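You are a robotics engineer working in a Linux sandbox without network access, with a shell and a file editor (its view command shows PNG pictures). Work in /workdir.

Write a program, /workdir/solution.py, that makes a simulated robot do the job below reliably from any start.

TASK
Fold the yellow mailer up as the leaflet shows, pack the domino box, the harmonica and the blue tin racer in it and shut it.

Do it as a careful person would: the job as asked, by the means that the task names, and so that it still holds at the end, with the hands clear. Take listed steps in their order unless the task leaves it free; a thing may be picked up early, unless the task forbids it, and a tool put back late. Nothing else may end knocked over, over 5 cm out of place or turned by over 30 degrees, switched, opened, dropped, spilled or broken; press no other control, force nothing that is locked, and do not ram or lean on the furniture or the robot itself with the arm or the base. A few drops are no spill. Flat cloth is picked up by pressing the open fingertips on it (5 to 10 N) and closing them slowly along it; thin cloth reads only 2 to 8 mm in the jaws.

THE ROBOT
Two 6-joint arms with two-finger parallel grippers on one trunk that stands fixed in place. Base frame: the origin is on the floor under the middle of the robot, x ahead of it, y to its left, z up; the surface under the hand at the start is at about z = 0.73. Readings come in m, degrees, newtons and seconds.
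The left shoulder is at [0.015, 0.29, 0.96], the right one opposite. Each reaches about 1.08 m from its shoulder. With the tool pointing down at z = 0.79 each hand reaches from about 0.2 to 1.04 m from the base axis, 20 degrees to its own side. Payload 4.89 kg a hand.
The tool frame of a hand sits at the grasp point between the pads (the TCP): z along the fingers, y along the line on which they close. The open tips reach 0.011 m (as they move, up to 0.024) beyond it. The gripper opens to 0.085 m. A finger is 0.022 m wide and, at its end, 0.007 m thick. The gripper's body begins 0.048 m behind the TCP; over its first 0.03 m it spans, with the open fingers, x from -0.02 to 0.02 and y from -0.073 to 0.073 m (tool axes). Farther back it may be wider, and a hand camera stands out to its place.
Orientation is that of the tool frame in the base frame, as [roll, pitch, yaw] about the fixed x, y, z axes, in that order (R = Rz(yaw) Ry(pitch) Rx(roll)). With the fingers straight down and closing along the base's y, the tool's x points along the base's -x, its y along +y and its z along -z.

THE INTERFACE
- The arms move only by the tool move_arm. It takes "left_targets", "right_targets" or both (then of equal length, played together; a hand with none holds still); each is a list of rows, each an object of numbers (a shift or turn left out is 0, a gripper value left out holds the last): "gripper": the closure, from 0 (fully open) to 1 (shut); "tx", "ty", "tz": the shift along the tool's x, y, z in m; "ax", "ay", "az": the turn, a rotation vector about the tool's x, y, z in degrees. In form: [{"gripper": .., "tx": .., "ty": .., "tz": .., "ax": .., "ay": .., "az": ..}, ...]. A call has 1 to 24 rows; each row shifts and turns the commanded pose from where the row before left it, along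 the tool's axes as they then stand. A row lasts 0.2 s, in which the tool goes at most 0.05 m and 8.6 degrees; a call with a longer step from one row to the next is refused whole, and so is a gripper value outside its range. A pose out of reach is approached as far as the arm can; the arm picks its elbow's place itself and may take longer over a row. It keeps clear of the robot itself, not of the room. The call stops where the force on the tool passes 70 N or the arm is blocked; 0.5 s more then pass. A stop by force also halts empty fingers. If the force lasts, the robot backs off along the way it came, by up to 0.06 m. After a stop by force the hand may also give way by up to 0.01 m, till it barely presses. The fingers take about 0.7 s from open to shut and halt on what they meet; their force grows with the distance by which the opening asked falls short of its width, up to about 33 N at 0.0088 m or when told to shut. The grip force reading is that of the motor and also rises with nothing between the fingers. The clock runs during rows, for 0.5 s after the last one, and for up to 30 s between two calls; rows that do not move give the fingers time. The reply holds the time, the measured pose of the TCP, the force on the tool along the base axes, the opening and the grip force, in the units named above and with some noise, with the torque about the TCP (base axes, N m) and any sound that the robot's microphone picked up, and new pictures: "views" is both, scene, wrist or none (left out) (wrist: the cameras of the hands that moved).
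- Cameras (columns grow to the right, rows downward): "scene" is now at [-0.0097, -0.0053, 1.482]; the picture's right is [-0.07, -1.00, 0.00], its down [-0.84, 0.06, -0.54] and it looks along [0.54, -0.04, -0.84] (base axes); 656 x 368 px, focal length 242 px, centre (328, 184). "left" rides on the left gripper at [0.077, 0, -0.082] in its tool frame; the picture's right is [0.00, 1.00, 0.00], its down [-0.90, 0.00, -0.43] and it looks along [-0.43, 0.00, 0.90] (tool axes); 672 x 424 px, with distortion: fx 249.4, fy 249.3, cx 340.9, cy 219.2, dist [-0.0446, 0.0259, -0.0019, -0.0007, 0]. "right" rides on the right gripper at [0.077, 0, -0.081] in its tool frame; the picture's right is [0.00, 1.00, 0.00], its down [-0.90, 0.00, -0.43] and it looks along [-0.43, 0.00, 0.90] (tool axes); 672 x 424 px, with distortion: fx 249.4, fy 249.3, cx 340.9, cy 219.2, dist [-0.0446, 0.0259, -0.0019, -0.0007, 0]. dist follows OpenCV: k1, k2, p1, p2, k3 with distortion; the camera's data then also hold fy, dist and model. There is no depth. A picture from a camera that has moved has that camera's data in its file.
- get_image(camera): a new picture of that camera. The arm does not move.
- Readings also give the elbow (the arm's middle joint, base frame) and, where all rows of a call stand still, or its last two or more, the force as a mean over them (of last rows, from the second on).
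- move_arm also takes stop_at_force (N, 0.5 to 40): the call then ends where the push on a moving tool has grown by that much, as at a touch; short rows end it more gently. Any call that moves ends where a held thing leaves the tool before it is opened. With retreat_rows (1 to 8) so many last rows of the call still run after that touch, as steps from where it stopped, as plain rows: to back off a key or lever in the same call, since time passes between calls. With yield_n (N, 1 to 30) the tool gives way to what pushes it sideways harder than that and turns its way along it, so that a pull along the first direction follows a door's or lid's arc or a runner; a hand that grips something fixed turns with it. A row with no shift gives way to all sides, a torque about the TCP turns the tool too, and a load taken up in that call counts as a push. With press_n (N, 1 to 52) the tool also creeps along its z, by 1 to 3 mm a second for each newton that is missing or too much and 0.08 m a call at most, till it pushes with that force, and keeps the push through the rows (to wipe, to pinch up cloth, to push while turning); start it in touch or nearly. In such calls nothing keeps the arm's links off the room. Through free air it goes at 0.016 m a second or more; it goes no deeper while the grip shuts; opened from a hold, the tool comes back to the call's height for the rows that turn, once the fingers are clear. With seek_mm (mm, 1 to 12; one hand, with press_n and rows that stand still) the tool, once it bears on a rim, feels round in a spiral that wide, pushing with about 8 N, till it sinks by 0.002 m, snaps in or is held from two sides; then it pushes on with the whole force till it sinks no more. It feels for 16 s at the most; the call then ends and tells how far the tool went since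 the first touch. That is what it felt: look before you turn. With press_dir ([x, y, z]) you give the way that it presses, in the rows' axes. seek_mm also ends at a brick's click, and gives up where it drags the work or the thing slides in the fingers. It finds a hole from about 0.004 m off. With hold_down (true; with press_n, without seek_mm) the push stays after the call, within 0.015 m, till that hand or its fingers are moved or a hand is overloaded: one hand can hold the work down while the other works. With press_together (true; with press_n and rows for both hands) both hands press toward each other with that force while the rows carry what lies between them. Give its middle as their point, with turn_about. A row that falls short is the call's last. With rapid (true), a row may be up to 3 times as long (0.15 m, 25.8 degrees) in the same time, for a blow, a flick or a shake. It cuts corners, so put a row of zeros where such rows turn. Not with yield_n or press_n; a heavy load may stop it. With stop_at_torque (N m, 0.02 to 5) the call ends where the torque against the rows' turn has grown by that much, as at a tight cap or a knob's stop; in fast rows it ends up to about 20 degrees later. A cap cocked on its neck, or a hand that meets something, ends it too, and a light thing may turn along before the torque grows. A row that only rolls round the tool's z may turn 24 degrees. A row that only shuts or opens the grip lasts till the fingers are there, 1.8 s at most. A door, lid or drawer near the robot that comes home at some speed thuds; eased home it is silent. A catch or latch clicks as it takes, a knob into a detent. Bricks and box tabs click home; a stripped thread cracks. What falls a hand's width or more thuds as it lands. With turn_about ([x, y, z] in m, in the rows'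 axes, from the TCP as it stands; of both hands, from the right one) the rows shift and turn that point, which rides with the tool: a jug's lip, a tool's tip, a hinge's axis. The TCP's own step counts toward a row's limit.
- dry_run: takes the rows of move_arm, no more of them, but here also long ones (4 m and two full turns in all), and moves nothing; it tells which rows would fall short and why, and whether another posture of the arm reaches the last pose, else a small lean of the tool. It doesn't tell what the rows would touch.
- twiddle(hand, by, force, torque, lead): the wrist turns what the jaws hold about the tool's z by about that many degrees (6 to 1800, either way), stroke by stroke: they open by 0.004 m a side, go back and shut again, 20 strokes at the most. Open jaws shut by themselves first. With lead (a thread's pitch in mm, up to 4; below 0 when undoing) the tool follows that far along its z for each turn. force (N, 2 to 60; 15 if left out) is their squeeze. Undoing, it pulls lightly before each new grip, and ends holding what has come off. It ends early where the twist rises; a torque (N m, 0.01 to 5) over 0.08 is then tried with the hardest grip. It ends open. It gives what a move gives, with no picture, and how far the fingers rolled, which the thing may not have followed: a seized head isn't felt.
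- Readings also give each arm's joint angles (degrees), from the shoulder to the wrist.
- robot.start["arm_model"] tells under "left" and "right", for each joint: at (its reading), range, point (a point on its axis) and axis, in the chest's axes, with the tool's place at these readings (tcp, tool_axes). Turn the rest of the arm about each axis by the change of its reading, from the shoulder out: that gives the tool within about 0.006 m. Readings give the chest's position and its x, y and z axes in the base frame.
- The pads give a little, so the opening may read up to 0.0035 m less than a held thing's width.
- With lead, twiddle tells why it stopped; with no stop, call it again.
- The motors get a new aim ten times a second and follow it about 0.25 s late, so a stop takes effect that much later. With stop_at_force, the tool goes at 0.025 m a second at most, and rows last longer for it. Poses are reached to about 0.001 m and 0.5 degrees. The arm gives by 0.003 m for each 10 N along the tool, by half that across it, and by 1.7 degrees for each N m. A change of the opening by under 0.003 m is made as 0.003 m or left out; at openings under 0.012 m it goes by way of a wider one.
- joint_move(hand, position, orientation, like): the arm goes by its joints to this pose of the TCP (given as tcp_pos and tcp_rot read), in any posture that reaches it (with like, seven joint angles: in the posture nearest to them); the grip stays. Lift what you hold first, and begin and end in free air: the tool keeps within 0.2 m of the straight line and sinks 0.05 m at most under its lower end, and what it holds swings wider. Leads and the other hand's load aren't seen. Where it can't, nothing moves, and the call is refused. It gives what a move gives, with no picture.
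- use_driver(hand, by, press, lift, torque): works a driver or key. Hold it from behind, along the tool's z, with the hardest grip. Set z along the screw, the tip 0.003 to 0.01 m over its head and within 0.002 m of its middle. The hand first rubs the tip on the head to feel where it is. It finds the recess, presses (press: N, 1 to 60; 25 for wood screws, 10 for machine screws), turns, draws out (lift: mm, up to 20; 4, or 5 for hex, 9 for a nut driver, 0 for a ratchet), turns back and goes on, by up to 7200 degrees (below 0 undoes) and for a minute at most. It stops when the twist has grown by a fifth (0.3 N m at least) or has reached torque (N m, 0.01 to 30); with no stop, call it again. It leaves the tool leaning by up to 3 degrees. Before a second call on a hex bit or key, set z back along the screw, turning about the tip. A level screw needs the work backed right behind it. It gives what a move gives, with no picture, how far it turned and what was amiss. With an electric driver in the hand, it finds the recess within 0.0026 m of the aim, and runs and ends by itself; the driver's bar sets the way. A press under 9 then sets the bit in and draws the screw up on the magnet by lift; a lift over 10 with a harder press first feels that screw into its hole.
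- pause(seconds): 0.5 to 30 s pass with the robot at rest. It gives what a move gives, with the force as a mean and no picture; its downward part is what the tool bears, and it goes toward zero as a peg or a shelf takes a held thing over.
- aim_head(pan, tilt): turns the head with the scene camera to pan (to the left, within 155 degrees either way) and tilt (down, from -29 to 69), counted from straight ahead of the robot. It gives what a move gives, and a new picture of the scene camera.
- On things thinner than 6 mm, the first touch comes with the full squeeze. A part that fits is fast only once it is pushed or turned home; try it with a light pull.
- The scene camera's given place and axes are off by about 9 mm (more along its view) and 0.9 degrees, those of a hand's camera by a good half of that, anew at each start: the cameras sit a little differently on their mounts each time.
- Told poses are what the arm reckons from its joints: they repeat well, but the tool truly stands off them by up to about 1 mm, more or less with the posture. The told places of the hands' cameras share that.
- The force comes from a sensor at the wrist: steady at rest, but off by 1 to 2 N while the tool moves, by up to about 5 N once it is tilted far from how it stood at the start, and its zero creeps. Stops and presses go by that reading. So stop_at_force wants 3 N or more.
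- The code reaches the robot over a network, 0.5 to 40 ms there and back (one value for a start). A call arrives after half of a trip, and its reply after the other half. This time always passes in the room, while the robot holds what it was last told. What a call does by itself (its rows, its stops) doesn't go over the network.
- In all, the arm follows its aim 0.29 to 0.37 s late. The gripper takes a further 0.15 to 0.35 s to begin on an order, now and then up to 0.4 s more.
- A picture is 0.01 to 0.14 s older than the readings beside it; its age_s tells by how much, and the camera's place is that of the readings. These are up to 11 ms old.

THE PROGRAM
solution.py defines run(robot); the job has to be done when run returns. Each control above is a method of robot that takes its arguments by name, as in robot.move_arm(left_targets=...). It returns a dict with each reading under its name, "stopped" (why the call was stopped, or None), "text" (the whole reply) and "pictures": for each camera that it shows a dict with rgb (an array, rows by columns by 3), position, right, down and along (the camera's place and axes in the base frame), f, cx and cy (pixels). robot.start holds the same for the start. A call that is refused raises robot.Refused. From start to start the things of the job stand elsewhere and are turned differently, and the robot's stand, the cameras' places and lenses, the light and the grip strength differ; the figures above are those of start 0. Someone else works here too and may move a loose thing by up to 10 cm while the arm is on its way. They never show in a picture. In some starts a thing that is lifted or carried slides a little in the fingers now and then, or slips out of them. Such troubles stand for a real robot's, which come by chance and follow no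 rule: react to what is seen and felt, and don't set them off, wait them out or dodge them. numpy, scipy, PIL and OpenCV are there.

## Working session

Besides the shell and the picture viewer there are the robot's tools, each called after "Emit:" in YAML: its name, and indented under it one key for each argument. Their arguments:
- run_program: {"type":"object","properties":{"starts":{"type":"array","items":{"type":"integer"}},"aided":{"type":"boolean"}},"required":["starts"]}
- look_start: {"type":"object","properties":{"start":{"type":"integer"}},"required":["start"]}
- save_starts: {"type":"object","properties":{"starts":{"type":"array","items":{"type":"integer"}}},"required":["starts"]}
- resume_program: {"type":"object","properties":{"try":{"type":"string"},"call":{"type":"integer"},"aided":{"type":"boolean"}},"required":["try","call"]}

Start 0 reads:
clock: 0.0
left_tcp_pos: [0.5496, 0.1104, 1.0184]
left_tcp_rot: [180.0, 0.0, -179.9]
left_contact_force: [0.0, 0.0, 0.0]
left_torque: [0.0, 0.0, 0.0]
left_gripper_width: 0.085
left_gripper_force: 0.1
left_joint angles: [19.0, 12.1, 0.0, 95.0, 107.1, 90.0, 19.0]
left_elbow: [0.1421, 0.3841, 1.3762]
right_tcp_pos: [0.6133, -0.3485, 0.9945]
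right_tcp_rot: [-180.0, 0.0, 180.0]
right_contact_force: [0.0, 0.0, 0.0]
right_torque: [0.0, 0.0, 0.0]
right_gripper_width: 0.085
right_gripper_force: 0.0
right_joint angles: [-6.5, 10.3, 0.0, 100.9, 111.2, 90.0, -6.6]
right_elbow: [0.1361, -0.4222, 1.3779]
chest position: [0.0001, 0.0001, 0.96]
chest axes: [[1.0, 0.0004, 0.0], [-0.0004, 1.0, 0.0], [0.0, 0.0, 1.0]]
head pan, tilt: [-4.0, 57.3]
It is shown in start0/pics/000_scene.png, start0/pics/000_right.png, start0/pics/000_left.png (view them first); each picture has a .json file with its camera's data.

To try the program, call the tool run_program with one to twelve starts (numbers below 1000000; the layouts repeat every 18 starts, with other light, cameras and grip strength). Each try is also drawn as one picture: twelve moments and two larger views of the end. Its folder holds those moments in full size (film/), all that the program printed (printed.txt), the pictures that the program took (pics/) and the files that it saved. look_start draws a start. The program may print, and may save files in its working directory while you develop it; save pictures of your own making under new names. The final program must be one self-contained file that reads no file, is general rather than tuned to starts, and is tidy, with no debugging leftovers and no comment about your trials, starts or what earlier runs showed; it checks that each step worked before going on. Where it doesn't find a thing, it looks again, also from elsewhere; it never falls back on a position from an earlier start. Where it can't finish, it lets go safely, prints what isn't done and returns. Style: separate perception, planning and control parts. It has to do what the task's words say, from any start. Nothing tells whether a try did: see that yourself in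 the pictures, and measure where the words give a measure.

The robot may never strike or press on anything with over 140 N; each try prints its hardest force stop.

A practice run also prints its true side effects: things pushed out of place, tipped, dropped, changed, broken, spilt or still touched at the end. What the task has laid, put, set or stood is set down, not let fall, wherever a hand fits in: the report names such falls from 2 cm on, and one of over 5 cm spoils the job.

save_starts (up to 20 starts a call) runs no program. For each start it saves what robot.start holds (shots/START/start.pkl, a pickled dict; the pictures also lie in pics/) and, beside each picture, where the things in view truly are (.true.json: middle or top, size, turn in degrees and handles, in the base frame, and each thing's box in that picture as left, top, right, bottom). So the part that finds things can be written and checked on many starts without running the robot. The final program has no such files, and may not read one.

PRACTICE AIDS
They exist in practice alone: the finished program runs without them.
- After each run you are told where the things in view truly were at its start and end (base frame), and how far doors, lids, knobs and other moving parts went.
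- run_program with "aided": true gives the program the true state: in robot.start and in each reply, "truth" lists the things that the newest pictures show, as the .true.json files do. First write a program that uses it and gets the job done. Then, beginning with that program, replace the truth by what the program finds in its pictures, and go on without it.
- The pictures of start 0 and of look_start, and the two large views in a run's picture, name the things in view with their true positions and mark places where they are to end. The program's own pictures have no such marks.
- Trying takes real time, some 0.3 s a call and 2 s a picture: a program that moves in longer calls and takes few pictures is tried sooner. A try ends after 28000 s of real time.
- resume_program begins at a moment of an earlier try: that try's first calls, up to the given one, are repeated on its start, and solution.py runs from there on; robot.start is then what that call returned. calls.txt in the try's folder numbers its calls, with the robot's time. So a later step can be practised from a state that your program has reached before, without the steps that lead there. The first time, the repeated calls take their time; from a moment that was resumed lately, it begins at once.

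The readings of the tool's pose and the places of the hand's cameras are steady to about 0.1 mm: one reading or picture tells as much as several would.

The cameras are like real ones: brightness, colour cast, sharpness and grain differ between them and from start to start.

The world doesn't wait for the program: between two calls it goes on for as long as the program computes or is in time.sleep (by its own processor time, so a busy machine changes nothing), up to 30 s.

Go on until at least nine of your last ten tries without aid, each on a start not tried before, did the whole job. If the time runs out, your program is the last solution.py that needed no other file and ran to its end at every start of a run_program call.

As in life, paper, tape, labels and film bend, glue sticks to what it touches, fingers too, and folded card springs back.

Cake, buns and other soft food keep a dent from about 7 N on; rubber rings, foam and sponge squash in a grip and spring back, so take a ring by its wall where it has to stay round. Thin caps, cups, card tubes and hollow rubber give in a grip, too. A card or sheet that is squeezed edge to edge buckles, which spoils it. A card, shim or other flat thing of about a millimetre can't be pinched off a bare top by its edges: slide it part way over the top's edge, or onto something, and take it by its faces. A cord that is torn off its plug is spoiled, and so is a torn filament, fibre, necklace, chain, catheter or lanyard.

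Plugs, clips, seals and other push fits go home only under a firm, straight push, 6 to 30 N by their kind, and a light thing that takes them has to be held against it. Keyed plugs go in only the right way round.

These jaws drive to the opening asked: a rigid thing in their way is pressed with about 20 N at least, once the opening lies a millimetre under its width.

```bash
cd /workdir; ls -laR . | head -50; cat start0/pics/*.json; nproc; free -g; python3 -V
```

```text
.:
total 16
drwxr-xr-x  4 agent agent 4096 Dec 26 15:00 .
drwxr-xr-x 22 root  root  4096 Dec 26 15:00 ..
drwxr-xr-x  2 agent agent 4096 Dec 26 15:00 pics
drwxr-xr-x  3 agent agent 4096 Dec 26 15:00 start0

./pics:
total 8
drwxr-xr-x 2 agent agent 4096 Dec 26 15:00 .
drwxr-xr-x 4 agent agent 4096 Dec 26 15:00 ..

./start0:
total 12
drwxr-xr-x 3 agent agent 4096 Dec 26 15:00 .
drwxr-xr-x 4 agent agent 4096 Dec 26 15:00 ..
drwxr-xr-x 2 agent agent 4096 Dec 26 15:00 pics

./start0/pics:
total 1172
drwxr-xr-x 2 agent agent   4096 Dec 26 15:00 .
drwxr-xr-x 3 agent agent   4096 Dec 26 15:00 ..
-rw-r--r-- 1 agent agent    274 Jan  1  1970 000_left.json
-rw-r--r-- 1 agent agent 432057 Jan  1  1970 000_left.png
-rw-r--r-- 1 agent agent    277 Jan  1  1970 000_right.json
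-rw-r--r-- 1 agent agent 380568 Jan  1  1970 000_right.png
-rw-r--r-- 1 agent agent    199 Jan  1  1970 000_scene.json
-rw-r--r-- 1 agent agent 361906 Jan  1  1970 000_scene.png
{"position": [0.4724, 0.1105, 1.1003], "right": [-0.0019, 1.0, 0.0002], "down": [0.9032, 0.0016, 0.4293], "along": [0.4293, 0.001, -0.9032], "f": 249.4, "cx": 340.9, "cy": 219.2, "fy": 249.3, "dist": [-0.0446, 0.0259, -0.0019, -0.0007, 0], "model": "radial", "age_s": 0.036}{"position": [0.5365, -0.3492, 1.0769], "right": [-0.0014, 1.0, -0.0003], "down": [0.9032, 0.0013, 0.4293], "along": [0.4293, 0.0003, -0.9032], "f": 249.4, "cx": 340.9, "cy": 219.2, "fy": 249.3, "dist": [-0.0446, 0.0259, -0.0019, -0.0007, 0], "model": "radial", "age_s": 0.051}{"position": [-0.0097, -0.0053, 1.482], "right": [-0.0685, -0.9977, 0.0], "down": [-0.8398, 0.0577, -0.5397], "along": [0.5385, -0.037, -0.8418], "f": 241.6, "cx": 328.0, "cy": 184.0, "age_s": 0.034}2
               total        used        free      shared  buff/cache   available
Mem:               3           0           3           0           0           3
Swap:              0           0           0
Python 3.13.15
```

View /workdir/start0/pics/000_scene.png

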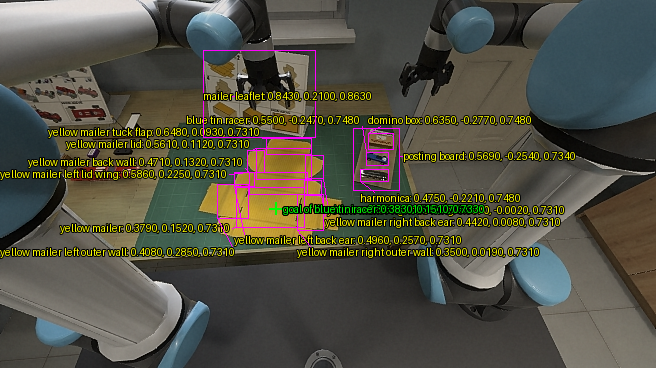

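View /workdir/start0/pics/000_right.png

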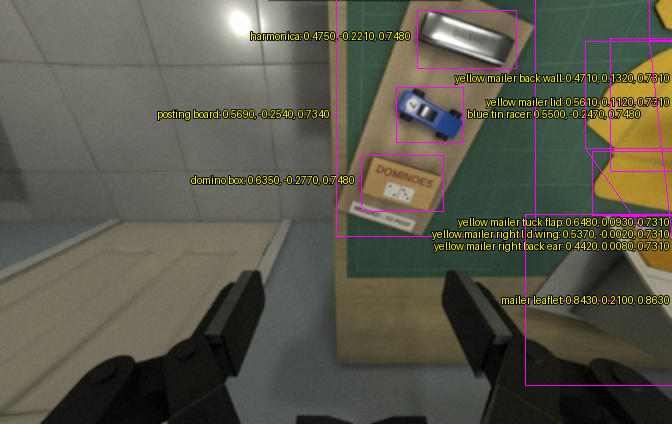

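View /workdir/start0/pics/000_left.png

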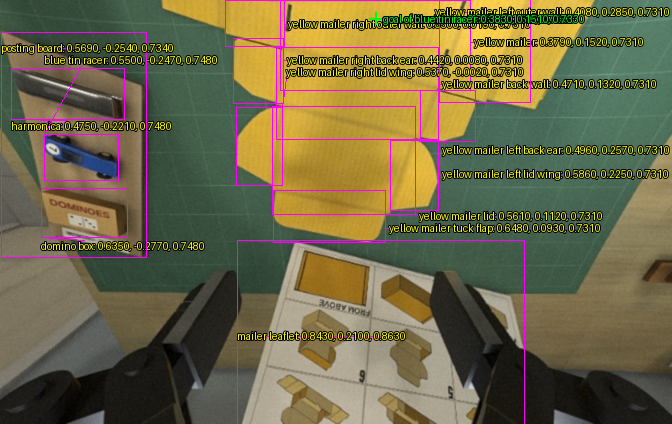

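Emit:
save_starts:
  starts: [0,1,2,3,4,5,6,7,8,9,10,11,12,13,14,15,16,17]

```text
shots/0: start.pkl, pics/000_scene.true.json, pics/000_right.true.json, pics/000_left.true.json
shots/1: start.pkl, pics/000_scene.true.json, pics/000_right.true.json, pics/000_left.true.json
shots/2: start.pkl, pics/000_scene.true.json, pics/000_right.true.json, pics/000_left.true.json
shots/3: start.pkl, pics/000_scene.true.json, pics/000_right.true.json, pics/000_left.true.json
shots/4: start.pkl, pics/000_scene.true.json, pics/000_right.true.json, pics/000_left.true.json
shots/5: start.pkl, pics/000_scene.true.json, pics/000_right.true.json, pics/000_left.true.json
shots/6: start.pkl, pics/000_scene.true.json, pics/000_right.true.json, pics/000_left.true.json
shots/7: start.pkl, pics/000_scene.true.json, pics/000_right.true.json, pics/000_left.true.json
shots/8: start.pkl, pics/000_scene.true.json, pics/000_right.true.json, pics/000_left.true.json
shots/9: start.pkl, pics/000_scene.true.json, pics/000_right.true.json, pics/000_left.true.json
shots/10: start.pkl, pics/000_scene.true.json, pics/000_right.true.json, pics/000_left.true.json
shots/11: start.pkl, pics/000_scene.true.json, pics/000_right.true.json, pics/000_left.true.json
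shots/12: start.pkl, pics/000_scene.true.json, pics/000_right.true.json, pics/000_left.true.json
shots/13: start.pkl, pics/000_scene.true.json, pics/000_right.true.json, pics/000_left.true.json
shots/14: start.pkl, pics/000_scene.true.json, pics/000_right.true.json, pics/000_left.true.json
shots/15: start.pkl, pics/000_scene.true.json, pics/000_right.true.json, pics/000_left.true.json
shots/16: start.pkl, pics/000_scene.true.json, pics/000_right.true.json, pics/000_left.true.json
shots/17: start.pkl, pics/000_scene.true.json, pics/000_right.true.json, pics/000_left.true.json
```

```bash
cd /workdir; ls shots/0 shots/0/pics; cat shots/0/pics/000_scene.true.json; echo; python3 -c "
import pickle
d=pickle.load(open('shots/0/start.pkl','rb'))
for k,v in d.items():
    if k=='pictures':
        for c,p in v.items(): print(c,{a:(b if a!='rgb' else b.shape) for a,b in p.items()})
    else: print(k,':',v)
"; pip list 2>/dev/null
```

```text
shots/0:
pics
start.pkl

shots/0/pics:
000_left.json
000_left.png
000_left.true.json
000_right.json
000_right.png
000_right.true.json
000_scene.json
000_scene.png
000_scene.true.json
{"time_s": 0.0, "things": [{"name": "yellow mailer", "centre": [0.379, 0.152, 0.731], "size": [0.206, 0.123, 0.003], "yaw": -102.0, "tilt": 0, "foot_top_z": [0.73, 0.733], "box": [236, 187, 304, 227]}, {"name": "domino box", "centre": [0.635, -0.277, 0.748], "size": [0.096, 0.05, 0.02], "yaw": 74.0, "tilt": 0, "foot_top_z": [0.738, 0.758], "box": [368, 133, 393, 149]}, {"name": "yellow mailer inside", "top": [0.383, 0.151, 0.733], "size": [0.162, 0.096], "yaw": -102.0}, {"name": "harmonica", "centre": [0.475, -0.221, 0.748], "size": [0.102, 0.028, 0.021], "yaw": 75.0, "tilt": 0, "foot_top_z": [0.738, 0.759], "box": [360, 169, 388, 181]}, {"name": "blue tin racer",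 "centre": [0.55, -0.247, 0.748], "size": [0.085, 0.036, 0.02], "yaw": 65.0, "tilt": 0, "foot_top_z": [0.738, 0.758], "box": [366, 152, 388, 165]}, {"name": "posting board", "centre": [0.569, -0.254, 0.734], "size": [0.14, 0.28, 0.008], "yaw": 71.0, "tilt": 0, "foot_top_z": [0.73, 0.738], "box": [353, 128, 399, 190]}, {"name": "yellow mailer lid", "centre": [0.561, 0.112, 0.731], "moves": "turns", "axis": [-0.21, -0.98, 0.0], "pivot": [0.502, 0.125, 0.731], "now": -0.0, "shut_open": [90.0, 0.0], "box": [256, 148, 311, 179]}, {"name": "yellow mailer back wall", "centre": [0.471, 0.132, 0.731], "moves": "turns", "axis": [-0.21, -0.98, 0.0], "pivot": [0.439, 0.139, 0.731], "now": -0.0, "shut_open": [90.0, 0.0], "box": [249, 172, 307, 194]}, {"name": "yellow mailer tuck flap", "centre": [0.648, 0.093, 0.731], "handles": [[0.668, 0.089, 0.731]], "moves": "turns", "axis": [-0.21, -0.98, 0.0], "pivot": [0.619, 0.099, 0.731], "now": -0.0, "shut_open": [90.0, 0.0], "box": [266, 138, 311, 154]}, {"name": "yellow mailer right lid wing", "centre": [0.537, -0.002, 0.731], "handles": [[0.544, -0.028, 0.731]], "moves": "turns", "axis": [-0.98, 0.21, 0.0], "pivot": [0.54, 0.023, 0.731], "now": 0.0, "shut_open": [90.0, 0.0], "box": [305, 155, 323, 178]}, {"name": "yellow mailer left lid wing", "centre": [0.586, 0.225, 0.731], "handles": [[0.604, 0.246, 0.731]], "moves": "turns", "axis": [0.98, -0.21, 0.0], "pivot": [0.579, 0.202, 0.731], "now": 0.0, "shut_open": [90.0, 0.0], "box": [247, 150, 264, 172]}, {"name": "yellow mailer right back ear", "centre": [0.442, 0.008, 0.731], "handles": [[0.434, -0.013, 0.731]], "moves": "turns", "axis": [-0.98, 0.21, 0.0], "pivot": [0.45, 0.034, 0.731], "now": 0.0, "shut_open": [90.0, 0.0], "box": [304, 180, 321, 195]}, {"name": "yellow mailer left back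 ear", "centre": [0.496, 0.257, 0.731], "handles": [[0.497, 0.279, 0.731]], "moves": "turns", "axis": [0.98, -0.21, 0.0], "pivot": [0.493, 0.229, 0.731], "now": 0.0, "shut_open": [90.0, 0.0], "box": [234, 172, 254, 186]}, {"name": "yellow mailer right outer wall", "centre": [0.35, 0.019, 0.731], "moves": "turns", "axis": [-0.98, 0.21, 0.0], "pivot": [0.357, 0.051, 0.731], "now": 0.0, "shut_open": [90.0, 0.0], "box": [297, 194, 323, 230]}, {"name": "yellow mailer left outer wall", "centre": [0.408, 0.285, 0.731], "moves": "turns", "axis": [0.98, -0.21, 0.0], "pivot": [0.401, 0.253, 0.731], "now": 0.0, "shut_open": [90.0, 0.0], "box": [217, 184, 248, 218]}, {"name": "mailer leaflet", "centre": [0.843, 0.21, 0.863], "size": [0.42, 0.193, 0.265], "yaw": -107.0, "tilt": 0, "foot_top_z": [0.73, 0.995], "box": [203, 50, 315, 137]}]}
stopped : None
text : clock: 0.0
left_tcp_pos: [0.5496, 0.1104, 1.0184]
left_tcp_rot: [180.0, 0.0, -179.9]
left_contact_force: [0.0, 0.0, 0.0]
left_torque: [0.0, 0.0, 0.0]
left_gripper_width: 0.085
left_gripper_force: 0.1
left_joint angles: [19.0, 12.1, 0.0, 95.0, 107.1, 90.0, 19.0]
left_elbow: [0.1421, 0.3841, 1.3762]
right_tcp_pos: [0.6133, -0.3485, 0.9945]
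right_tcp_rot: [-180.0, 0.0, 180.0]
right_contact_force: [0.0, 0.0, 0.0]
right_torque: [0.0, 0.0, 0.0]
right_gripper_width: 0.085
right_gripper_force: 0.0
right_joint angles: [-6.5, 10.3, 0.0, 100.9, 111.2, 90.0, -6.6]
right_elbow: [0.1361, -0.4222, 1.3779]
chest position: [0.0001, 0.0001, 0.96]
chest axes: [[1.0, 0.0004, 0.0], [-0.0004, 1.0, 0.0], [0.0, 0.0, 1.0]]
head pan, tilt: [-4.0, 57.3]
clock : 0.0
left_tcp_pos : [0.5496, 0.1104, 1.0184]
left_tcp_rot : [180.0, 0.0, -179.9]
left_contact_force : [0.0, 0.0, 0.0]
left_torque : [0.0, 0.0, 0.0]
left_gripper_width : 0.085
left_gripper_force : 0.1
left_joint angles : [19.0, 12.1, 0.0, 95.0, 107.1, 90.0, 19.0]
left_elbow : [0.1421, 0.3841, 1.3762]
right_tcp_pos : [0.6133, -0.3485, 0.9945]
right_tcp_rot : [-180.0, 0.0, 180.0]
right_contact_force : [0.0, 0.0, 0.0]
right_torque : [0.0, 0.0, 0.0]
right_gripper_width : 0.085
right_gripper_force : 0.0
right_joint angles : [-6.5, 10.3, 0.0, 100.9, 111.2, 90.0, -6.6]
right_elbow : [0.1361, -0.4222, 1.3779]
chest position : [0.0001, 0.0001, 0.96]
chest axes : [[1.0, 0.0004, 0.0], [-0.0004, 1.0, 0.0], [0.0, 0.0, 1.0]]
head pan, tilt : [-4.0, 57.3]
scene {'position': array([-0.0097, -0.0053,  1.482 ]), 'right': array([-0.0685, -0.9977,  0.    ]), 'down': array([-0.8398,  0.0577, -0.5397]), 'along': array([ 0.5385, -0.037 , -0.8418]), 'f': 241.6, 'cx': 328.0, 'cy': 184.0, 'age_s': 0.034, 'rgb': (368, 656, 3)}
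right {'position': array([ 0.5365, -0.3492,  1.0769]), 'right': array([-1.4e-03,  1.0e+00, -3.0e-04]), 'down': array([0.9032, 0.0013, 0.4293]), 'along': array([ 4.293e-01,  3.000e-04, -9.032e-01]), 'f': 249.4, 'cx': 340.9, 'cy': 219.2, 'fy': 249.3, 'dist': array([-0.0446,  0.0259, -0.0019, -0.0007,  0.    ]), 'model': 'radial', 'age_s': 0.051, 'rgb': (424, 672, 3)}
left {'position': array([0.4724, 0.1105, 1.1003]), 'right': array([-1.9e-03,  1.0e+00,  2.0e-04]), 'down': array([0.9032, 0.0016, 0.4293]), 'along': array([ 0.4293,  0.001 , -0.9032]), 'f': 249.4, 'cx': 340.9, 'cy': 219.2, 'fy': 249.3, 'dist': array([-0.0446,  0.0259, -0.0019, -0.0007,  0.    ]), 'model': 'radial', 'age_s': 0.036, 'rgb': (424, 672, 3)}
arm_model : {'left': {'at': [18.96, 12.13, 0.0, 94.95, 107.06, 90.01, 19.0], 'range': [[-170.0, 170.0], [-95.0, 112.0], [0.0, 0.0], [2.0, 164.0], [-66.0, 273.0], [-170.0, 170.0], [-175.0, 175.0]], 'point': [[0.06, 0.42, 0.0], [0.0152, 0.2895, 0.0], [0.0152, 0.2895, 0.0], [0.1422, 0.3844, 0.4155], [0.4965, 0.2626, 0.3004], [0.4553, 0.1425, 0.3004], [0.5498, 0.11, 0.2004]], 'axis': [[0.0, 0.0, -1.0], [0.325, 0.9457, 0.0], [0.0, 0.0, 0.0], [0.325, 0.9457, 0.0], [-0.325, -0.9457, 0.0], [0.9457, -0.325, -0.0003], [0.0002, -0.0003, 1.0]], 'slides': [False, False, False, False, False, False, False], 'tcp': [0.5498, 0.1101, 0.0583], 'tool_axes': [[-1.0, -0.0006, 0.0002], [-0.0006, 1.0, 0.0003], [-0.0002, 0.0003, -1.0]]}, 'right': {'at': [-6.55, 10.27, 0.0, 100.91, 111.19, 90.0, -6.57], 'range': [[-170.0, 170.0], [-95.0, 112.0], [0.0, 0.0], [2.0, 164.0], [-66.0, 273.0], [-170.0, 170.0], [-175.0, 175.0]], 'point': [[0.06, -0.42, 0.0], [0.0757, -0.2829, 0.0], [0.0757, -0.2829, 0.0], [0.1361, -0.4217, 0.4182], [0.4992, -0.4634, 0.2766], [0.5137, -0.3372, 0.2766], [0.6131, -0.3486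, 0.1766]], 'axis': [[0.0, 0.0, 1.0], [0.114, 0.9935, 0.0], [0.0, 0.0, 0.0], [0.114, 0.9935, 0.0], [-0.114, -0.9935, 0.0], [-0.9935, 0.114, -0.0003], [0.0002, -0.0001, -1.0]], 'slides': [False, False, False, False, False, False, False], 'tcp': [0.6131, -0.3486, 0.0345], 'tool_axes': [[-1.0, -0.0004, -0.0002], [-0.0004, 1.0, -0.0001], [0.0002, -0.0001, -1.0]]}}
```

```bash
cd /workdir; mkdir -p tmp; python3 -c "
import cv2,numpy as np
ims=[cv2.imread(f'shots/{i}/pics/000_scene.png') for i in range(18)]
for k in range(2):
    rows=[np.hstack(ims[k*9+r*3:k*9+r*3+3]) for r in range(3)]
    cv2.imwrite(f'tmp/sheet{k}.png',np.vstack(rows))
"
```

```text
(no output)
```

View /workdir/tmp/sheet0.png

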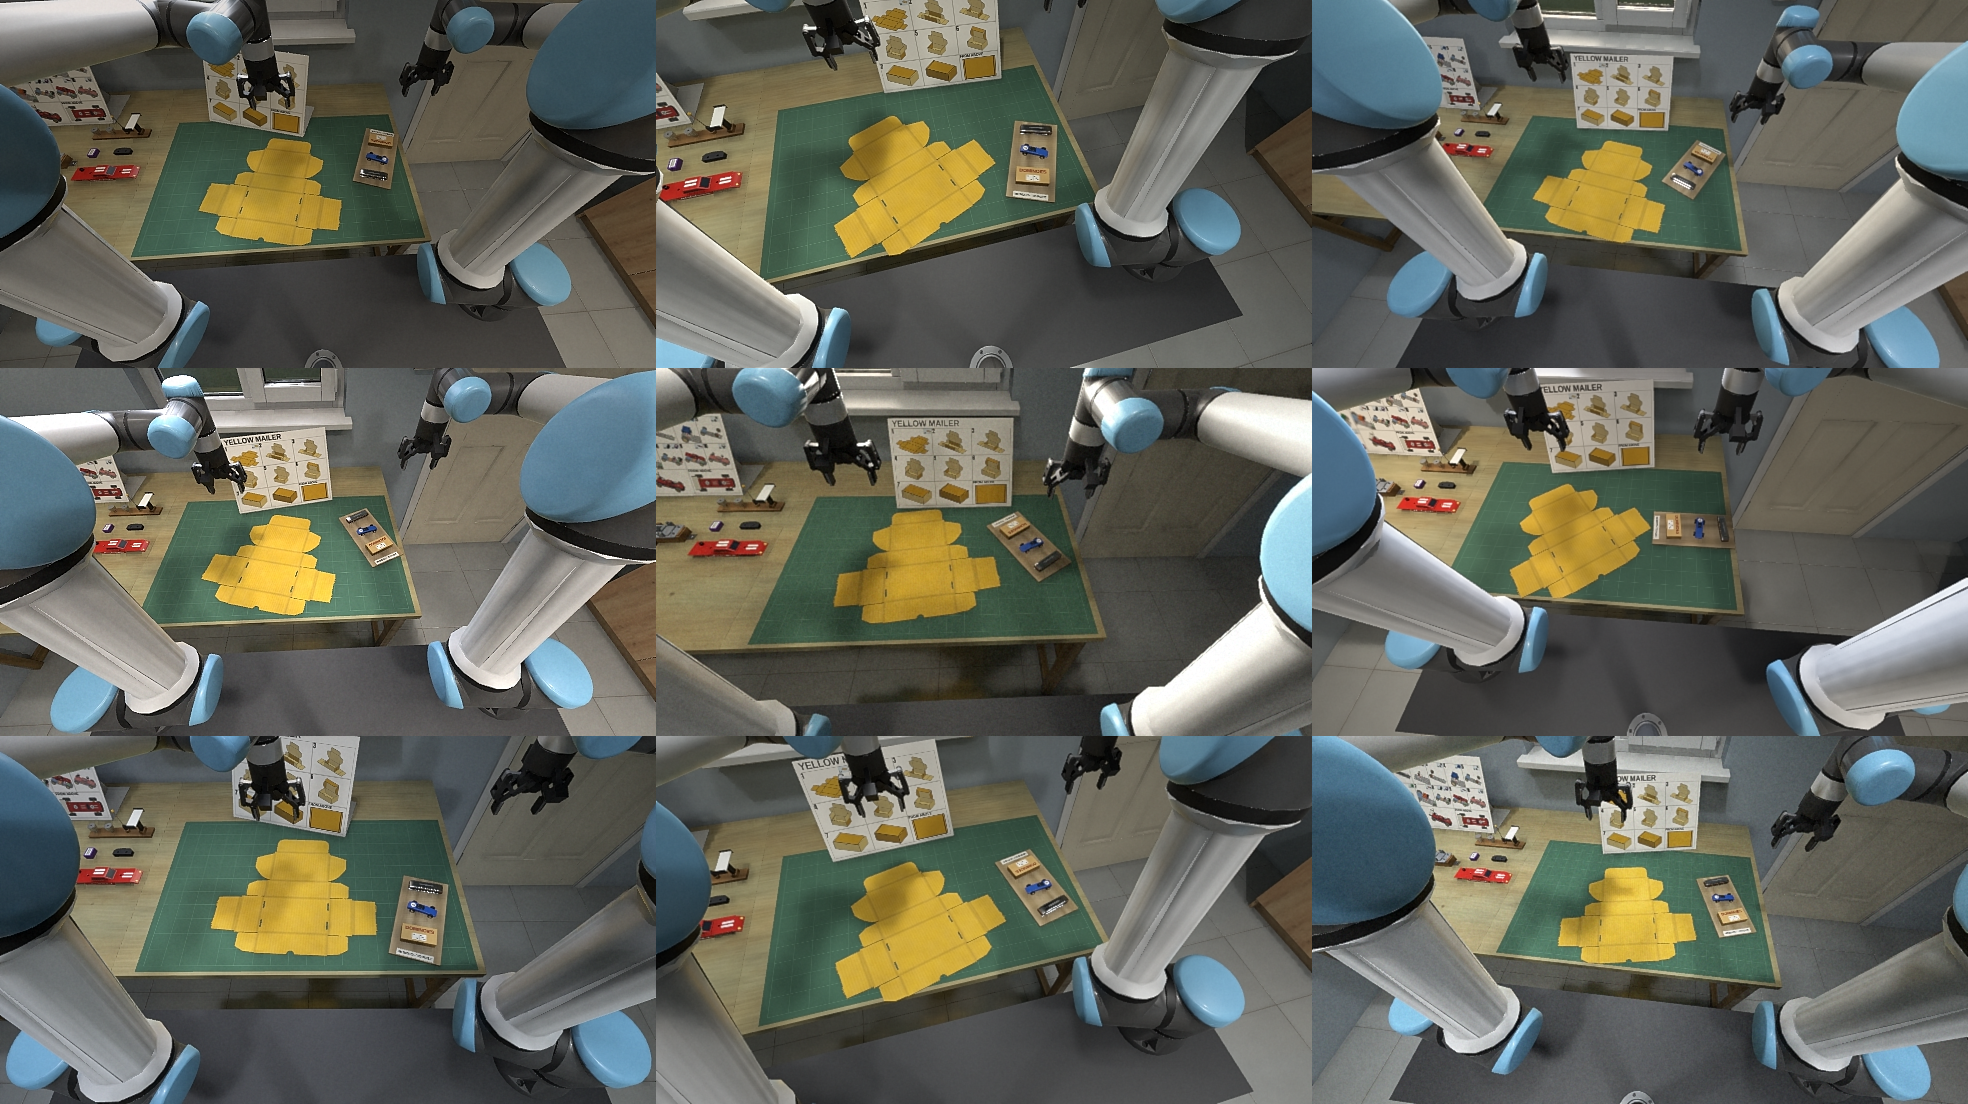

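View /workdir/tmp/sheet1.png

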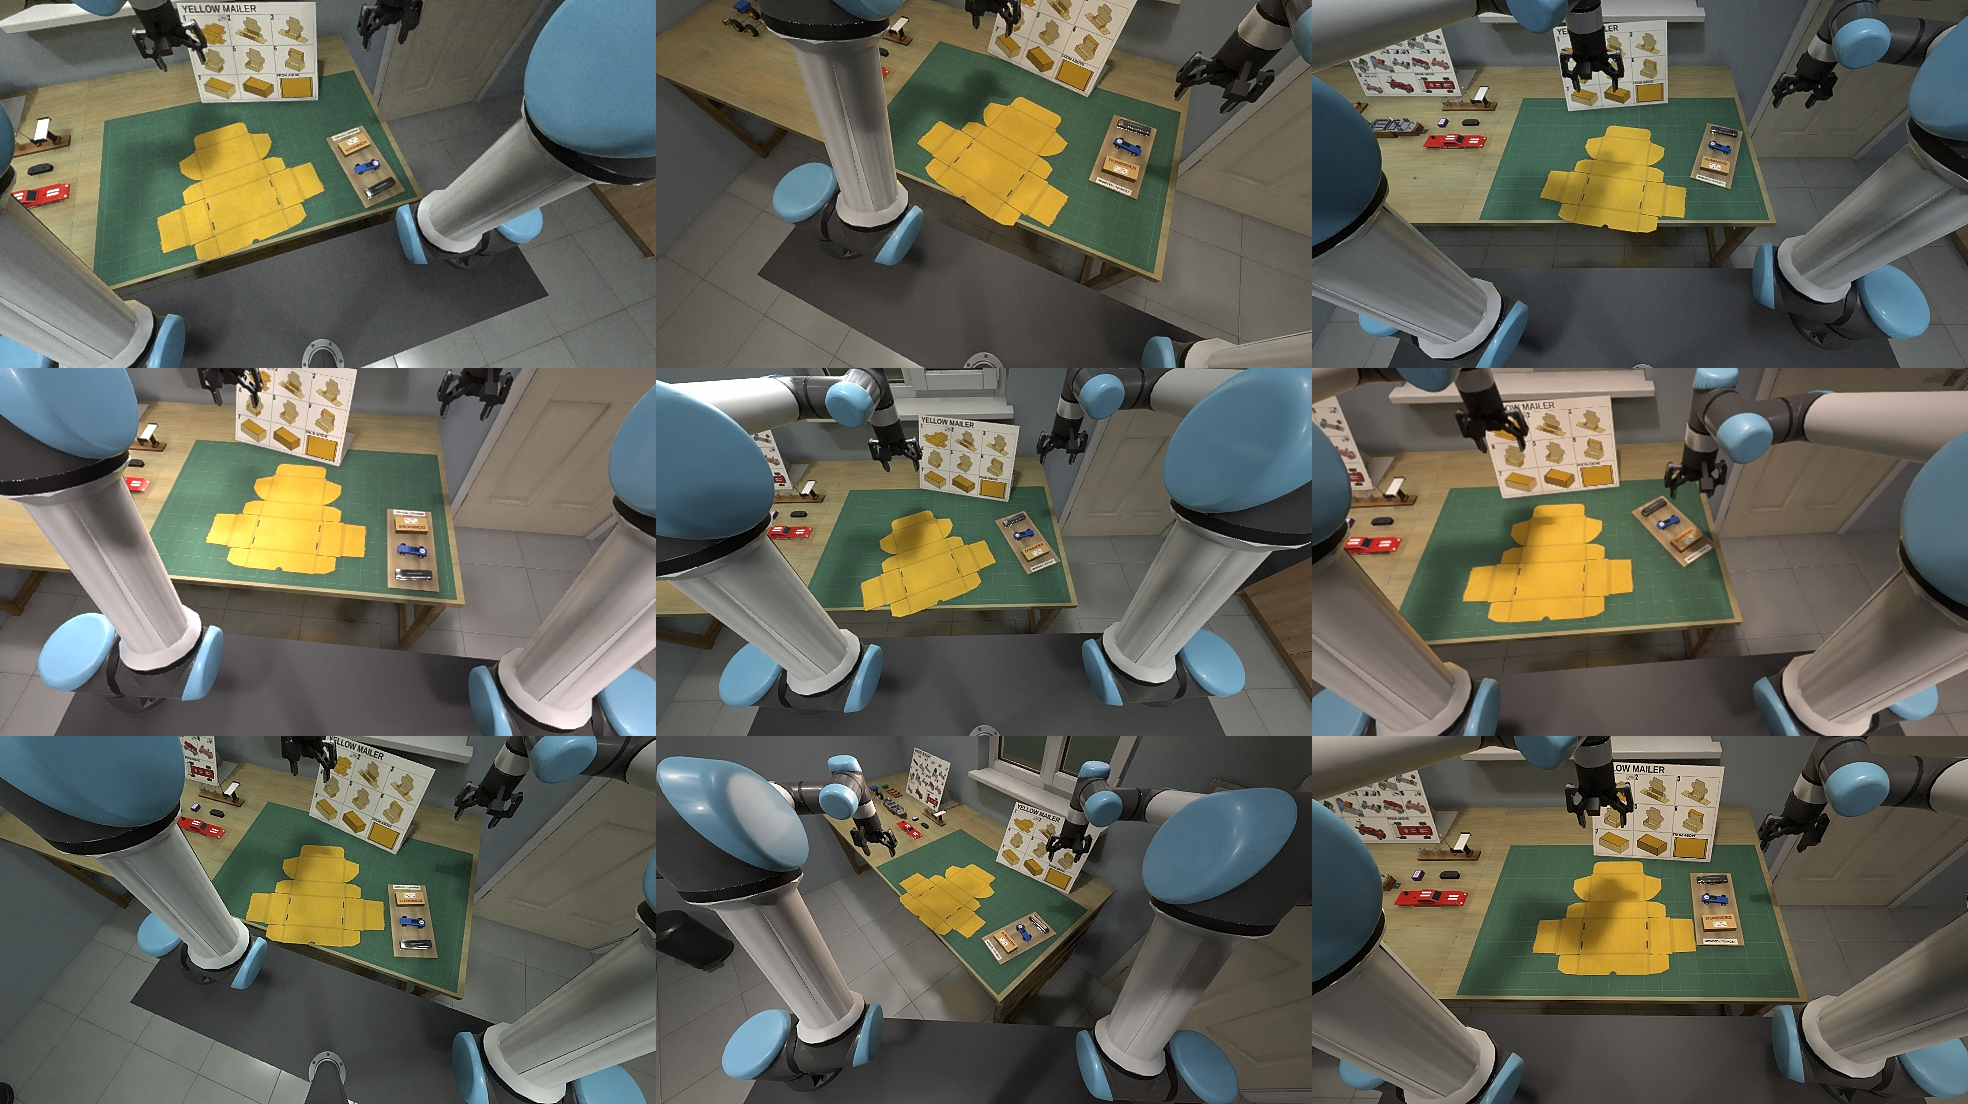

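```bash
cd /workdir; python3 -c "
import json,pickle
for i in range(18):
    t=json.load(open(f'shots/{i}/pics/000_scene.true.json'))['things']
    d=pickle.load(open(f'shots/{i}/start.pkl','rb'))
    print('---',i,d['left_tcp_pos'],d['right_tcp_pos'],d['chest position'],d['head pan, tilt'])
    for x in t:
        if 'size' in x: print('   ',x['name'],x.get('centre',x.get('top')),x['size'],x['yaw'])
    print('   ',[x['name'][14:] for x in t if 'size' not in x])
"
```

```text
--- 0 [0.5496, 0.1104, 1.0184] [0.6133, -0.3485, 0.9945] [0.0001, 0.0001, 0.96] [-4.0, 57.3]
    yellow mailer [0.379, 0.152, 0.731] [0.206, 0.123, 0.003] -102.0
    domino box [0.635, -0.277, 0.748] [0.096, 0.05, 0.02] 74.0
    yellow mailer inside [0.383, 0.151, 0.733] [0.162, 0.096] -102.0
    harmonica [0.475, -0.221, 0.748] [0.102, 0.028, 0.021] 75.0
    blue tin racer [0.55, -0.247, 0.748] [0.085, 0.036, 0.02] 65.0
    posting board [0.569, -0.254, 0.734] [0.14, 0.28, 0.008] 71.0
    mailer leaflet [0.843, 0.21, 0.863] [0.42, 0.193, 0.265] -107.0
    ['lid', 'back wall', 'tuck flap', 'right lid wing', 'left lid wing', 'right back ear', 'left back ear', 'right outer wall', 'left outer wall']
--- 1 [0.6062, 0.1576, 1.0181] [0.6718, -0.3913, 1.0323] [-0.0001, -0.0001, 0.96] [-14.3, 61.9]
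    yellow mailer [0.379, 0.093, 0.731] [0.206, 0.123, 0.003] -67.0
    domino box [0.343, -0.237, 0.748] [0.096, 0.05, 0.02] -109.0
    yellow mailer inside [0.382, 0.095, 0.733] [0.162, 0.096] -67.0
    harmonica [0.501, -0.301, 0.748] [0.102, 0.028, 0.021] -108.0
    blue tin racer [0.426, -0.271, 0.748] [0.085, 0.036, 0.02] -118.0
    mailer leaflet [0.877, -0.059, 0.863] [0.42, 0.193, 0.265] -94.0
    ['tuck flap', 'lid', 'right lid wing', 'back wall', 'left lid wing', 'right back ear', 'left back ear', 'right outer wall', 'right wall top', 'left outer wall']
--- 2 [0.6495, 0.3584, 1.0638] [0.6316, -0.2854, 0.9715] [0.0, 0.0, 0.9602] [5.1, 55.7]
    yellow mailer [0.412, 0.2, 0.731] [0.206, 0.123, 0.003] -100.0
    domino box [0.67, -0.196, 0.748] [0.096, 0.05, 0.02] 62.0
    yellow mailer inside [0.416, 0.2, 0.733] [0.162, 0.096] -100.0
    harmonica [0.525, -0.108, 0.748] [0.102, 0.028, 0.021] 63.0
    blue tin racer [0.593, -0.149, 0.748] [0.085, 0.036, 0.02] 53.0
    posting board [0.61, -0.16, 0.734] [0.14, 0.28, 0.008] 59.0
    mailer leaflet [0.899, 0.173, 0.863] [0.42, 0.193, 0.265] -87.0
    ['left lid wing', 'left back ear', 'lid', 'left inner wall', 'left wall top', 'tuck flap', 'left outer wall', 'back wall', 'right lid wing']
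--- 3 [0.6129, 0.2977, 0.9925] [0.6554, -0.3158, 1.0295] [-0.0002, 0.0, 0.96] [-3.1, 54.2]
    yellow mailer [0.439, 0.201, 0.731] [0.206, 0.123, 0.003] -104.0
    domino box [0.552, -0.22, 0.748] [0.096, 0.05, 0.02] -64.0
    yellow mailer inside [0.443, 0.2, 0.733] [0.162, 0.096] -104.0
    harmonica [0.708, -0.153, 0.748] [0.102, 0.028, 0.021] -63.0
    blue tin racer [0.634, -0.184, 0.748] [0.085, 0.036, 0.02] -73.0
    posting board [0.616, -0.192, 0.734] [0.14, 0.28, 0.008] -67.0
    mailer leaflet [0.896, 0.171, 0.863] [0.42, 0.193, 0.265] -80.0
    ['left lid wing', 'left back ear', 'lid', 'back wall', 'left outer wall', 'left wall top', 'left inner wall', 'tuck flap', 'left front ear']
--- 4 [0.5759, 0.2595, 1.0581] [0.5643, -0.2529, 1.021] [0.0001, -0.0, 0.9601] [-2.2, 51.3]
    yellow mailer [0.517, 0.148, 0.731] [0.206, 0.123, 0.003] -83.0
    domino box [0.713, -0.161, 0.748] [0.096, 0.05, 0.02] 125.0
    yellow mailer inside [0.521, 0.149, 0.733] [0.162, 0.096] -83.0
    harmonica [0.568, -0.25, 0.748] [0.102, 0.028, 0.021] 126.0
    blue tin racer [0.636, -0.208, 0.748] [0.085, 0.036, 0.02] 116.0
    posting board [0.653, -0.198, 0.734] [0.14, 0.28, 0.008] 122.0
    ['left back ear', 'left outer wall', 'left wall top', 'back wall', 'left lid wing', 'right inner wall', 'left inner wall', 'lid', 'left front ear', 'right wall top']
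--- 5 [0.5522, 0.3167, 1.0225] [0.5426, -0.1406, 1.0446] [0.0001, -0.0, 0.9601] [4.9, 59.0]
    yellow mailer [0.409, 0.246, 0.731] [0.206, 0.123, 0.003] -53.0
    domino box [0.51, -0.055, 0.748] [0.096, 0.05, 0.02] -177.0
    yellow mailer inside [0.412, 0.249, 0.733] [0.162, 0.096] -53.0
    harmonica [0.511, -0.225, 0.748] [0.102, 0.028, 0.021] -176.0
    blue tin racer [0.51, -0.145, 0.748] [0.085, 0.036, 0.02] 174.0
    posting board [0.51, -0.125, 0.734] [0.14, 0.28, 0.008] -180.0
    ['lid', 'back wall', 'right lid wing', 'right back ear', 'tuck flap', 'left lid wing', 'left back ear', 'right outer wall', 'right wall top', 'left outer wall']
--- 6 [0.5821, 0.1242, 0.9916] [0.5641, -0.4361, 1.0188] [-0.0002, 0.0001, 0.9601] [0.2, 59.9]
    yellow mailer [0.455, 0.099, 0.731] [0.206, 0.123, 0.003] -93.0
    domino box [0.377, -0.25, 0.748] [0.096, 0.05, 0.02] -103.0
    yellow mailer inside [0.459, 0.099, 0.733] [0.162, 0.096] -93.0
    harmonica [0.541, -0.297, 0.748] [0.102, 0.028, 0.021] -102.0
    blue tin racer [0.464, -0.275, 0.748] [0.085, 0.036, 0.02] -112.0
    ['back wall', 'lid', 'left back ear', 'left lid wing', 'tuck flap', 'right lid wing', 'right back ear', 'left outer wall', 'left wall top', 'right outer wall', 'left inner wall']
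--- 7 [0.6428, 0.0709, 1.0117] [0.639, -0.4659, 0.9901] [-0.0, 0.0001, 0.96] [-13.7, 57.6]
    yellow mailer [0.416, 0.045, 0.731] [0.206, 0.123, 0.003] -75.0
    domino box [0.602, -0.309, 0.748] [0.096, 0.05, 0.02] 106.0
    yellow mailer inside [0.419, 0.046, 0.733] [0.162, 0.096] -75.0
    harmonica [0.436, -0.348, 0.748] [0.102, 0.028, 0.021] 107.0
    blue tin racer [0.514, -0.33, 0.748] [0.085, 0.036, 0.02] 97.0
    posting board [0.534, -0.326, 0.734] [0.14, 0.28, 0.008] 103.0
    mailer leaflet [0.899, 0.099, 0.863] [0.42, 0.193, 0.265] -86.0
    ['lid', 'tuck flap', 'right lid wing', 'back wall', 'left lid wing', 'right back ear', 'left back ear', 'right outer wall', 'right wall top']
--- 8 [0.5767, 0.1655, 1.0694] [0.5698, -0.3558, 1.0316] [-0.0001, 0.0001, 0.9598] [4.7, 57.1]
    yellow mailer [0.422, 0.094, 0.731] [0.206, 0.123, 0.003] -80.0
    domino box [0.51, -0.279, 0.748] [0.096, 0.05, 0.02] -71.0
    yellow mailer inside [0.426, 0.094, 0.733] [0.162, 0.096] -80.0
    harmonica [0.674, -0.232, 0.748] [0.102, 0.028, 0.021] -70.0
    blue tin racer [0.597, -0.254, 0.748] [0.085, 0.036, 0.02] -80.0
    posting board [0.578, -0.26, 0.734] [0.14, 0.28, 0.008] -74.0
    ['lid', 'left lid wing', 'back wall', 'left back ear', 'tuck flap', 'right lid wing', 'right back ear', 'left outer wall', 'left wall top', 'right inner wall']
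--- 9 [0.6492, 0.1465, 1.0089] [0.5333, -0.3459, 1.0507] [0.0002, -0.0002, 0.96] [-17.2, 62.5]
    yellow mailer [0.359, 0.112, 0.731] [0.206, 0.123, 0.003] -83.0
    domino box [0.455, -0.272, 0.748] [0.096, 0.05, 0.02] 101.0
    yellow mailer inside [0.363, 0.112, 0.733] [0.162, 0.096] -83.0
    harmonica [0.287, -0.295, 0.748] [0.102, 0.028, 0.021] 102.0
    blue tin racer [0.366, -0.284, 0.748] [0.085, 0.036, 0.02] 92.0
    mailer leaflet [0.836, -0.038, 0.863] [0.42, 0.193, 0.265] -104.0
    posting board [0.386, -0.281, 0.734] [0.14, 0.28, 0.008] 98.0
    ['tuck flap', 'lid', 'left lid wing', 'right lid wing', 'back wall', 'left back ear', 'right back ear', 'left outer wall', 'right outer wall']
--- 10 [0.665, 0.3113, 0.9828] [0.5749, -0.2149, 1.0135] [0.0002, 0.0001, 0.96] [24.1, 61.3]
    yellow mailer [0.393, 0.2, 0.731] [0.206, 0.123, 0.003] -102.0
    domino box [0.54, -0.156, 0.748] [0.096, 0.05, 0.02] -90.0
    yellow mailer inside [0.397, 0.199, 0.733] [0.162, 0.096] -102.0
    harmonica [0.709, -0.164, 0.748] [0.102, 0.028, 0.021] -89.0
    blue tin racer [0.63, -0.16, 0.748] [0.085, 0.036, 0.02] -99.0
    posting board [0.61, -0.159, 0.734] [0.14, 0.28, 0.008] -93.0
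    mailer leaflet [0.928, 0.193, 0.863] [0.42, 0.193, 0.265] -100.0
    ['left lid wing', 'left back ear', 'tuck flap', 'lid', 'back wall', 'left wall top', 'left outer wall', 'left inner wall', 'right lid wing']
--- 11 [0.5478, 0.1188, 1.0603] [0.5797, -0.4296, 0.9784] [0.0001, 0.0, 0.9599] [0.7, 56.2]
    yellow mailer [0.428, 0.097, 0.731] [0.206, 0.123, 0.003] -99.0
    domino box [0.529, -0.254, 0.748] [0.096, 0.05, 0.02] -107.0
    yellow mailer inside [0.432, 0.096, 0.733] [0.162, 0.096] -99.0
    harmonica [0.689, -0.312, 0.748] [0.102, 0.028, 0.021] -106.0
    blue tin racer [0.614, -0.284, 0.748] [0.085, 0.036, 0.02] -116.0
    posting board [0.595, -0.278, 0.734] [0.14, 0.28, 0.008] -110.0
    ['back wall', 'lid', 'left back ear', 'left lid wing', 'left outer wall', 'tuck flap', 'right back ear', 'right lid wing', 'left wall top', 'left inner wall']
--- 12 [0.6787, 0.3151, 1.0447] [0.6655, -0.2429, 1.0532] [-0.0, -0.0001, 0.9601] [5.7, 58.1]
    yellow mailer [0.499, 0.193, 0.731] [0.206, 0.123, 0.003] -91.0
    domino box [0.557, -0.182, 0.748] [0.096, 0.05, 0.02] 93.0
    yellow mailer inside [0.503, 0.193, 0.733] [0.162, 0.096] -91.0
    harmonica [0.387, -0.182, 0.748] [0.102, 0.028, 0.021] 94.0
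    blue tin racer [0.467, -0.182, 0.748] [0.085, 0.036, 0.02] 84.0
    mailer leaflet [0.956, 0.237, 0.863] [0.42, 0.193, 0.265] -105.0
    posting board [0.487, -0.182, 0.734] [0.14, 0.28, 0.008] 90.0
    ['left lid wing', 'left back ear', 'lid', 'back wall', 'tuck flap', 'left outer wall', 'left wall top', 'left inner wall', 'right lid wing']
--- 13 [0.6356, 0.2489, 1.0128] [0.6595, -0.2523, 1.009] [-0.0, 0.0001, 0.96] [-1.8, 56.5]
    yellow mailer [0.406, 0.19, 0.731] [0.206, 0.123, 0.003] -68.0
    domino box [0.477, -0.202, 0.748] [0.096, 0.05, 0.02] -64.0
    yellow mailer inside [0.41, 0.192, 0.733] [0.162, 0.096] -68.0
    harmonica [0.634, -0.137, 0.748] [0.102, 0.028, 0.021] -63.0
    blue tin racer [0.56, -0.168, 0.748] [0.085, 0.036, 0.02] -73.0
    posting board [0.542, -0.175, 0.734] [0.14, 0.28, 0.008] -67.0
    mailer leaflet [0.9, 0.06, 0.863] [0.42, 0.193, 0.265] -104.0
    ['tuck flap', 'lid', 'right lid wing', 'back wall', 'left lid wing', 'right back ear', 'left back ear', 'right outer wall', 'right wall top']
--- 14 [0.6411, 0.2765, 1.0445] [0.5282, -0.188, 0.9662] [-0.0, -0.0001, 0.9602] [-3.8, 54.4]
    yellow mailer [0.44, 0.213, 0.731] [0.206, 0.123, 0.003] -91.0
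    domino box [0.547, -0.209, 0.748] [0.096, 0.05, 0.02] -55.0
    yellow mailer inside [0.444, 0.213, 0.733] [0.162, 0.096] -91.0
    harmonica [0.692, -0.12, 0.748] [0.102, 0.028, 0.021] -54.0
    blue tin racer [0.624, -0.162, 0.748] [0.085, 0.036, 0.02] -64.0
    posting board [0.607, -0.173, 0.734] [0.14, 0.28, 0.008] -58.0
    mailer leaflet [0.902, 0.213, 0.863] [0.42, 0.193, 0.265] -85.0
    ['right inner wall', 'left lid wing', 'lid', 'tuck flap', 'left back ear', 'back wall', 'right wall top', 'right back ear', 'right lid wing']
--- 15 [0.5858, 0.2959, 1.0574] [0.6509, -0.1788, 0.9906] [0.0, 0.0001, 0.96] [19.5, 63.6]
    yellow mailer [0.346, 0.202, 0.731] [0.206, 0.123, 0.003] -74.0
    domino box [0.497, -0.097, 0.748] [0.096, 0.05, 0.02] 111.0
    yellow mailer inside [0.35, 0.203, 0.733] [0.162, 0.096] -74.0
    harmonica [0.335, -0.149, 0.748] [0.102, 0.028, 0.021] 112.0
    blue tin racer [0.411, -0.125, 0.748] [0.085, 0.036, 0.02] 102.0
    posting board [0.43, -0.118, 0.734] [0.14, 0.28, 0.008] 108.0
    mailer leaflet [0.834, 0.18, 0.863] [0.42, 0.193, 0.265] -103.0
    ['tuck flap', 'lid', 'left lid wing', 'right lid wing', 'back wall', 'left back ear', 'right back ear', 'right inner wall', 'right wall top']
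--- 16 [0.6902, 0.4015, 0.9876] [0.6932, -0.2794, 0.9928] [0.0001, 0.0001, 0.96] [1.6, 51.8]
    yellow mailer [0.69, 0.215, 0.731] [0.206, 0.123, 0.003] -130.0
    domino box [0.478, -0.085, 0.748] [0.096, 0.05, 0.02] -144.0
    yellow mailer inside [0.694, 0.212, 0.733] [0.162, 0.096] -130.0
    harmonica [0.572, -0.226, 0.748] [0.102, 0.028, 0.021] -143.0
    blue tin racer [0.528, -0.16, 0.748] [0.085, 0.036, 0.02] -153.0
    mailer leaflet [0.969, -0.27, 0.863] [0.42, 0.193, 0.265] -124.0
    posting board [0.516, -0.143, 0.734] [0.14, 0.28, 0.008] -147.0
    ['left front ear', 'left outer wall', 'left wall top', 'left inner wall', 'front wall', 'left back ear', 'back wall', 'right front ear', 'right lid wing']
--- 17 [0.5495, 0.1106, 1.041] [0.5433, -0.3399, 0.9666] [0.0002, -0.0001, 0.9599] [1.2, 56.6]
    yellow mailer [0.417, 0.101, 0.731] [0.206, 0.123, 0.003] -89.0
    domino box [0.452, -0.212, 0.748] [0.096, 0.05, 0.02] -88.0
    yellow mailer inside [0.421, 0.101, 0.733] [0.162, 0.096] -89.0
    harmonica [0.622, -0.214, 0.748] [0.102, 0.028, 0.021] -87.0
    blue tin racer [0.542, -0.213, 0.748] [0.085, 0.036, 0.02] -97.0
    posting board [0.522, -0.213, 0.734] [0.14, 0.28, 0.008] -91.0
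    ['back wall', 'lid', 'left lid wing', 'left back ear', 'right lid wing', 'right back ear', 'tuck flap', 'right inner wall', 'left outer wall', 'right outer wall']
```

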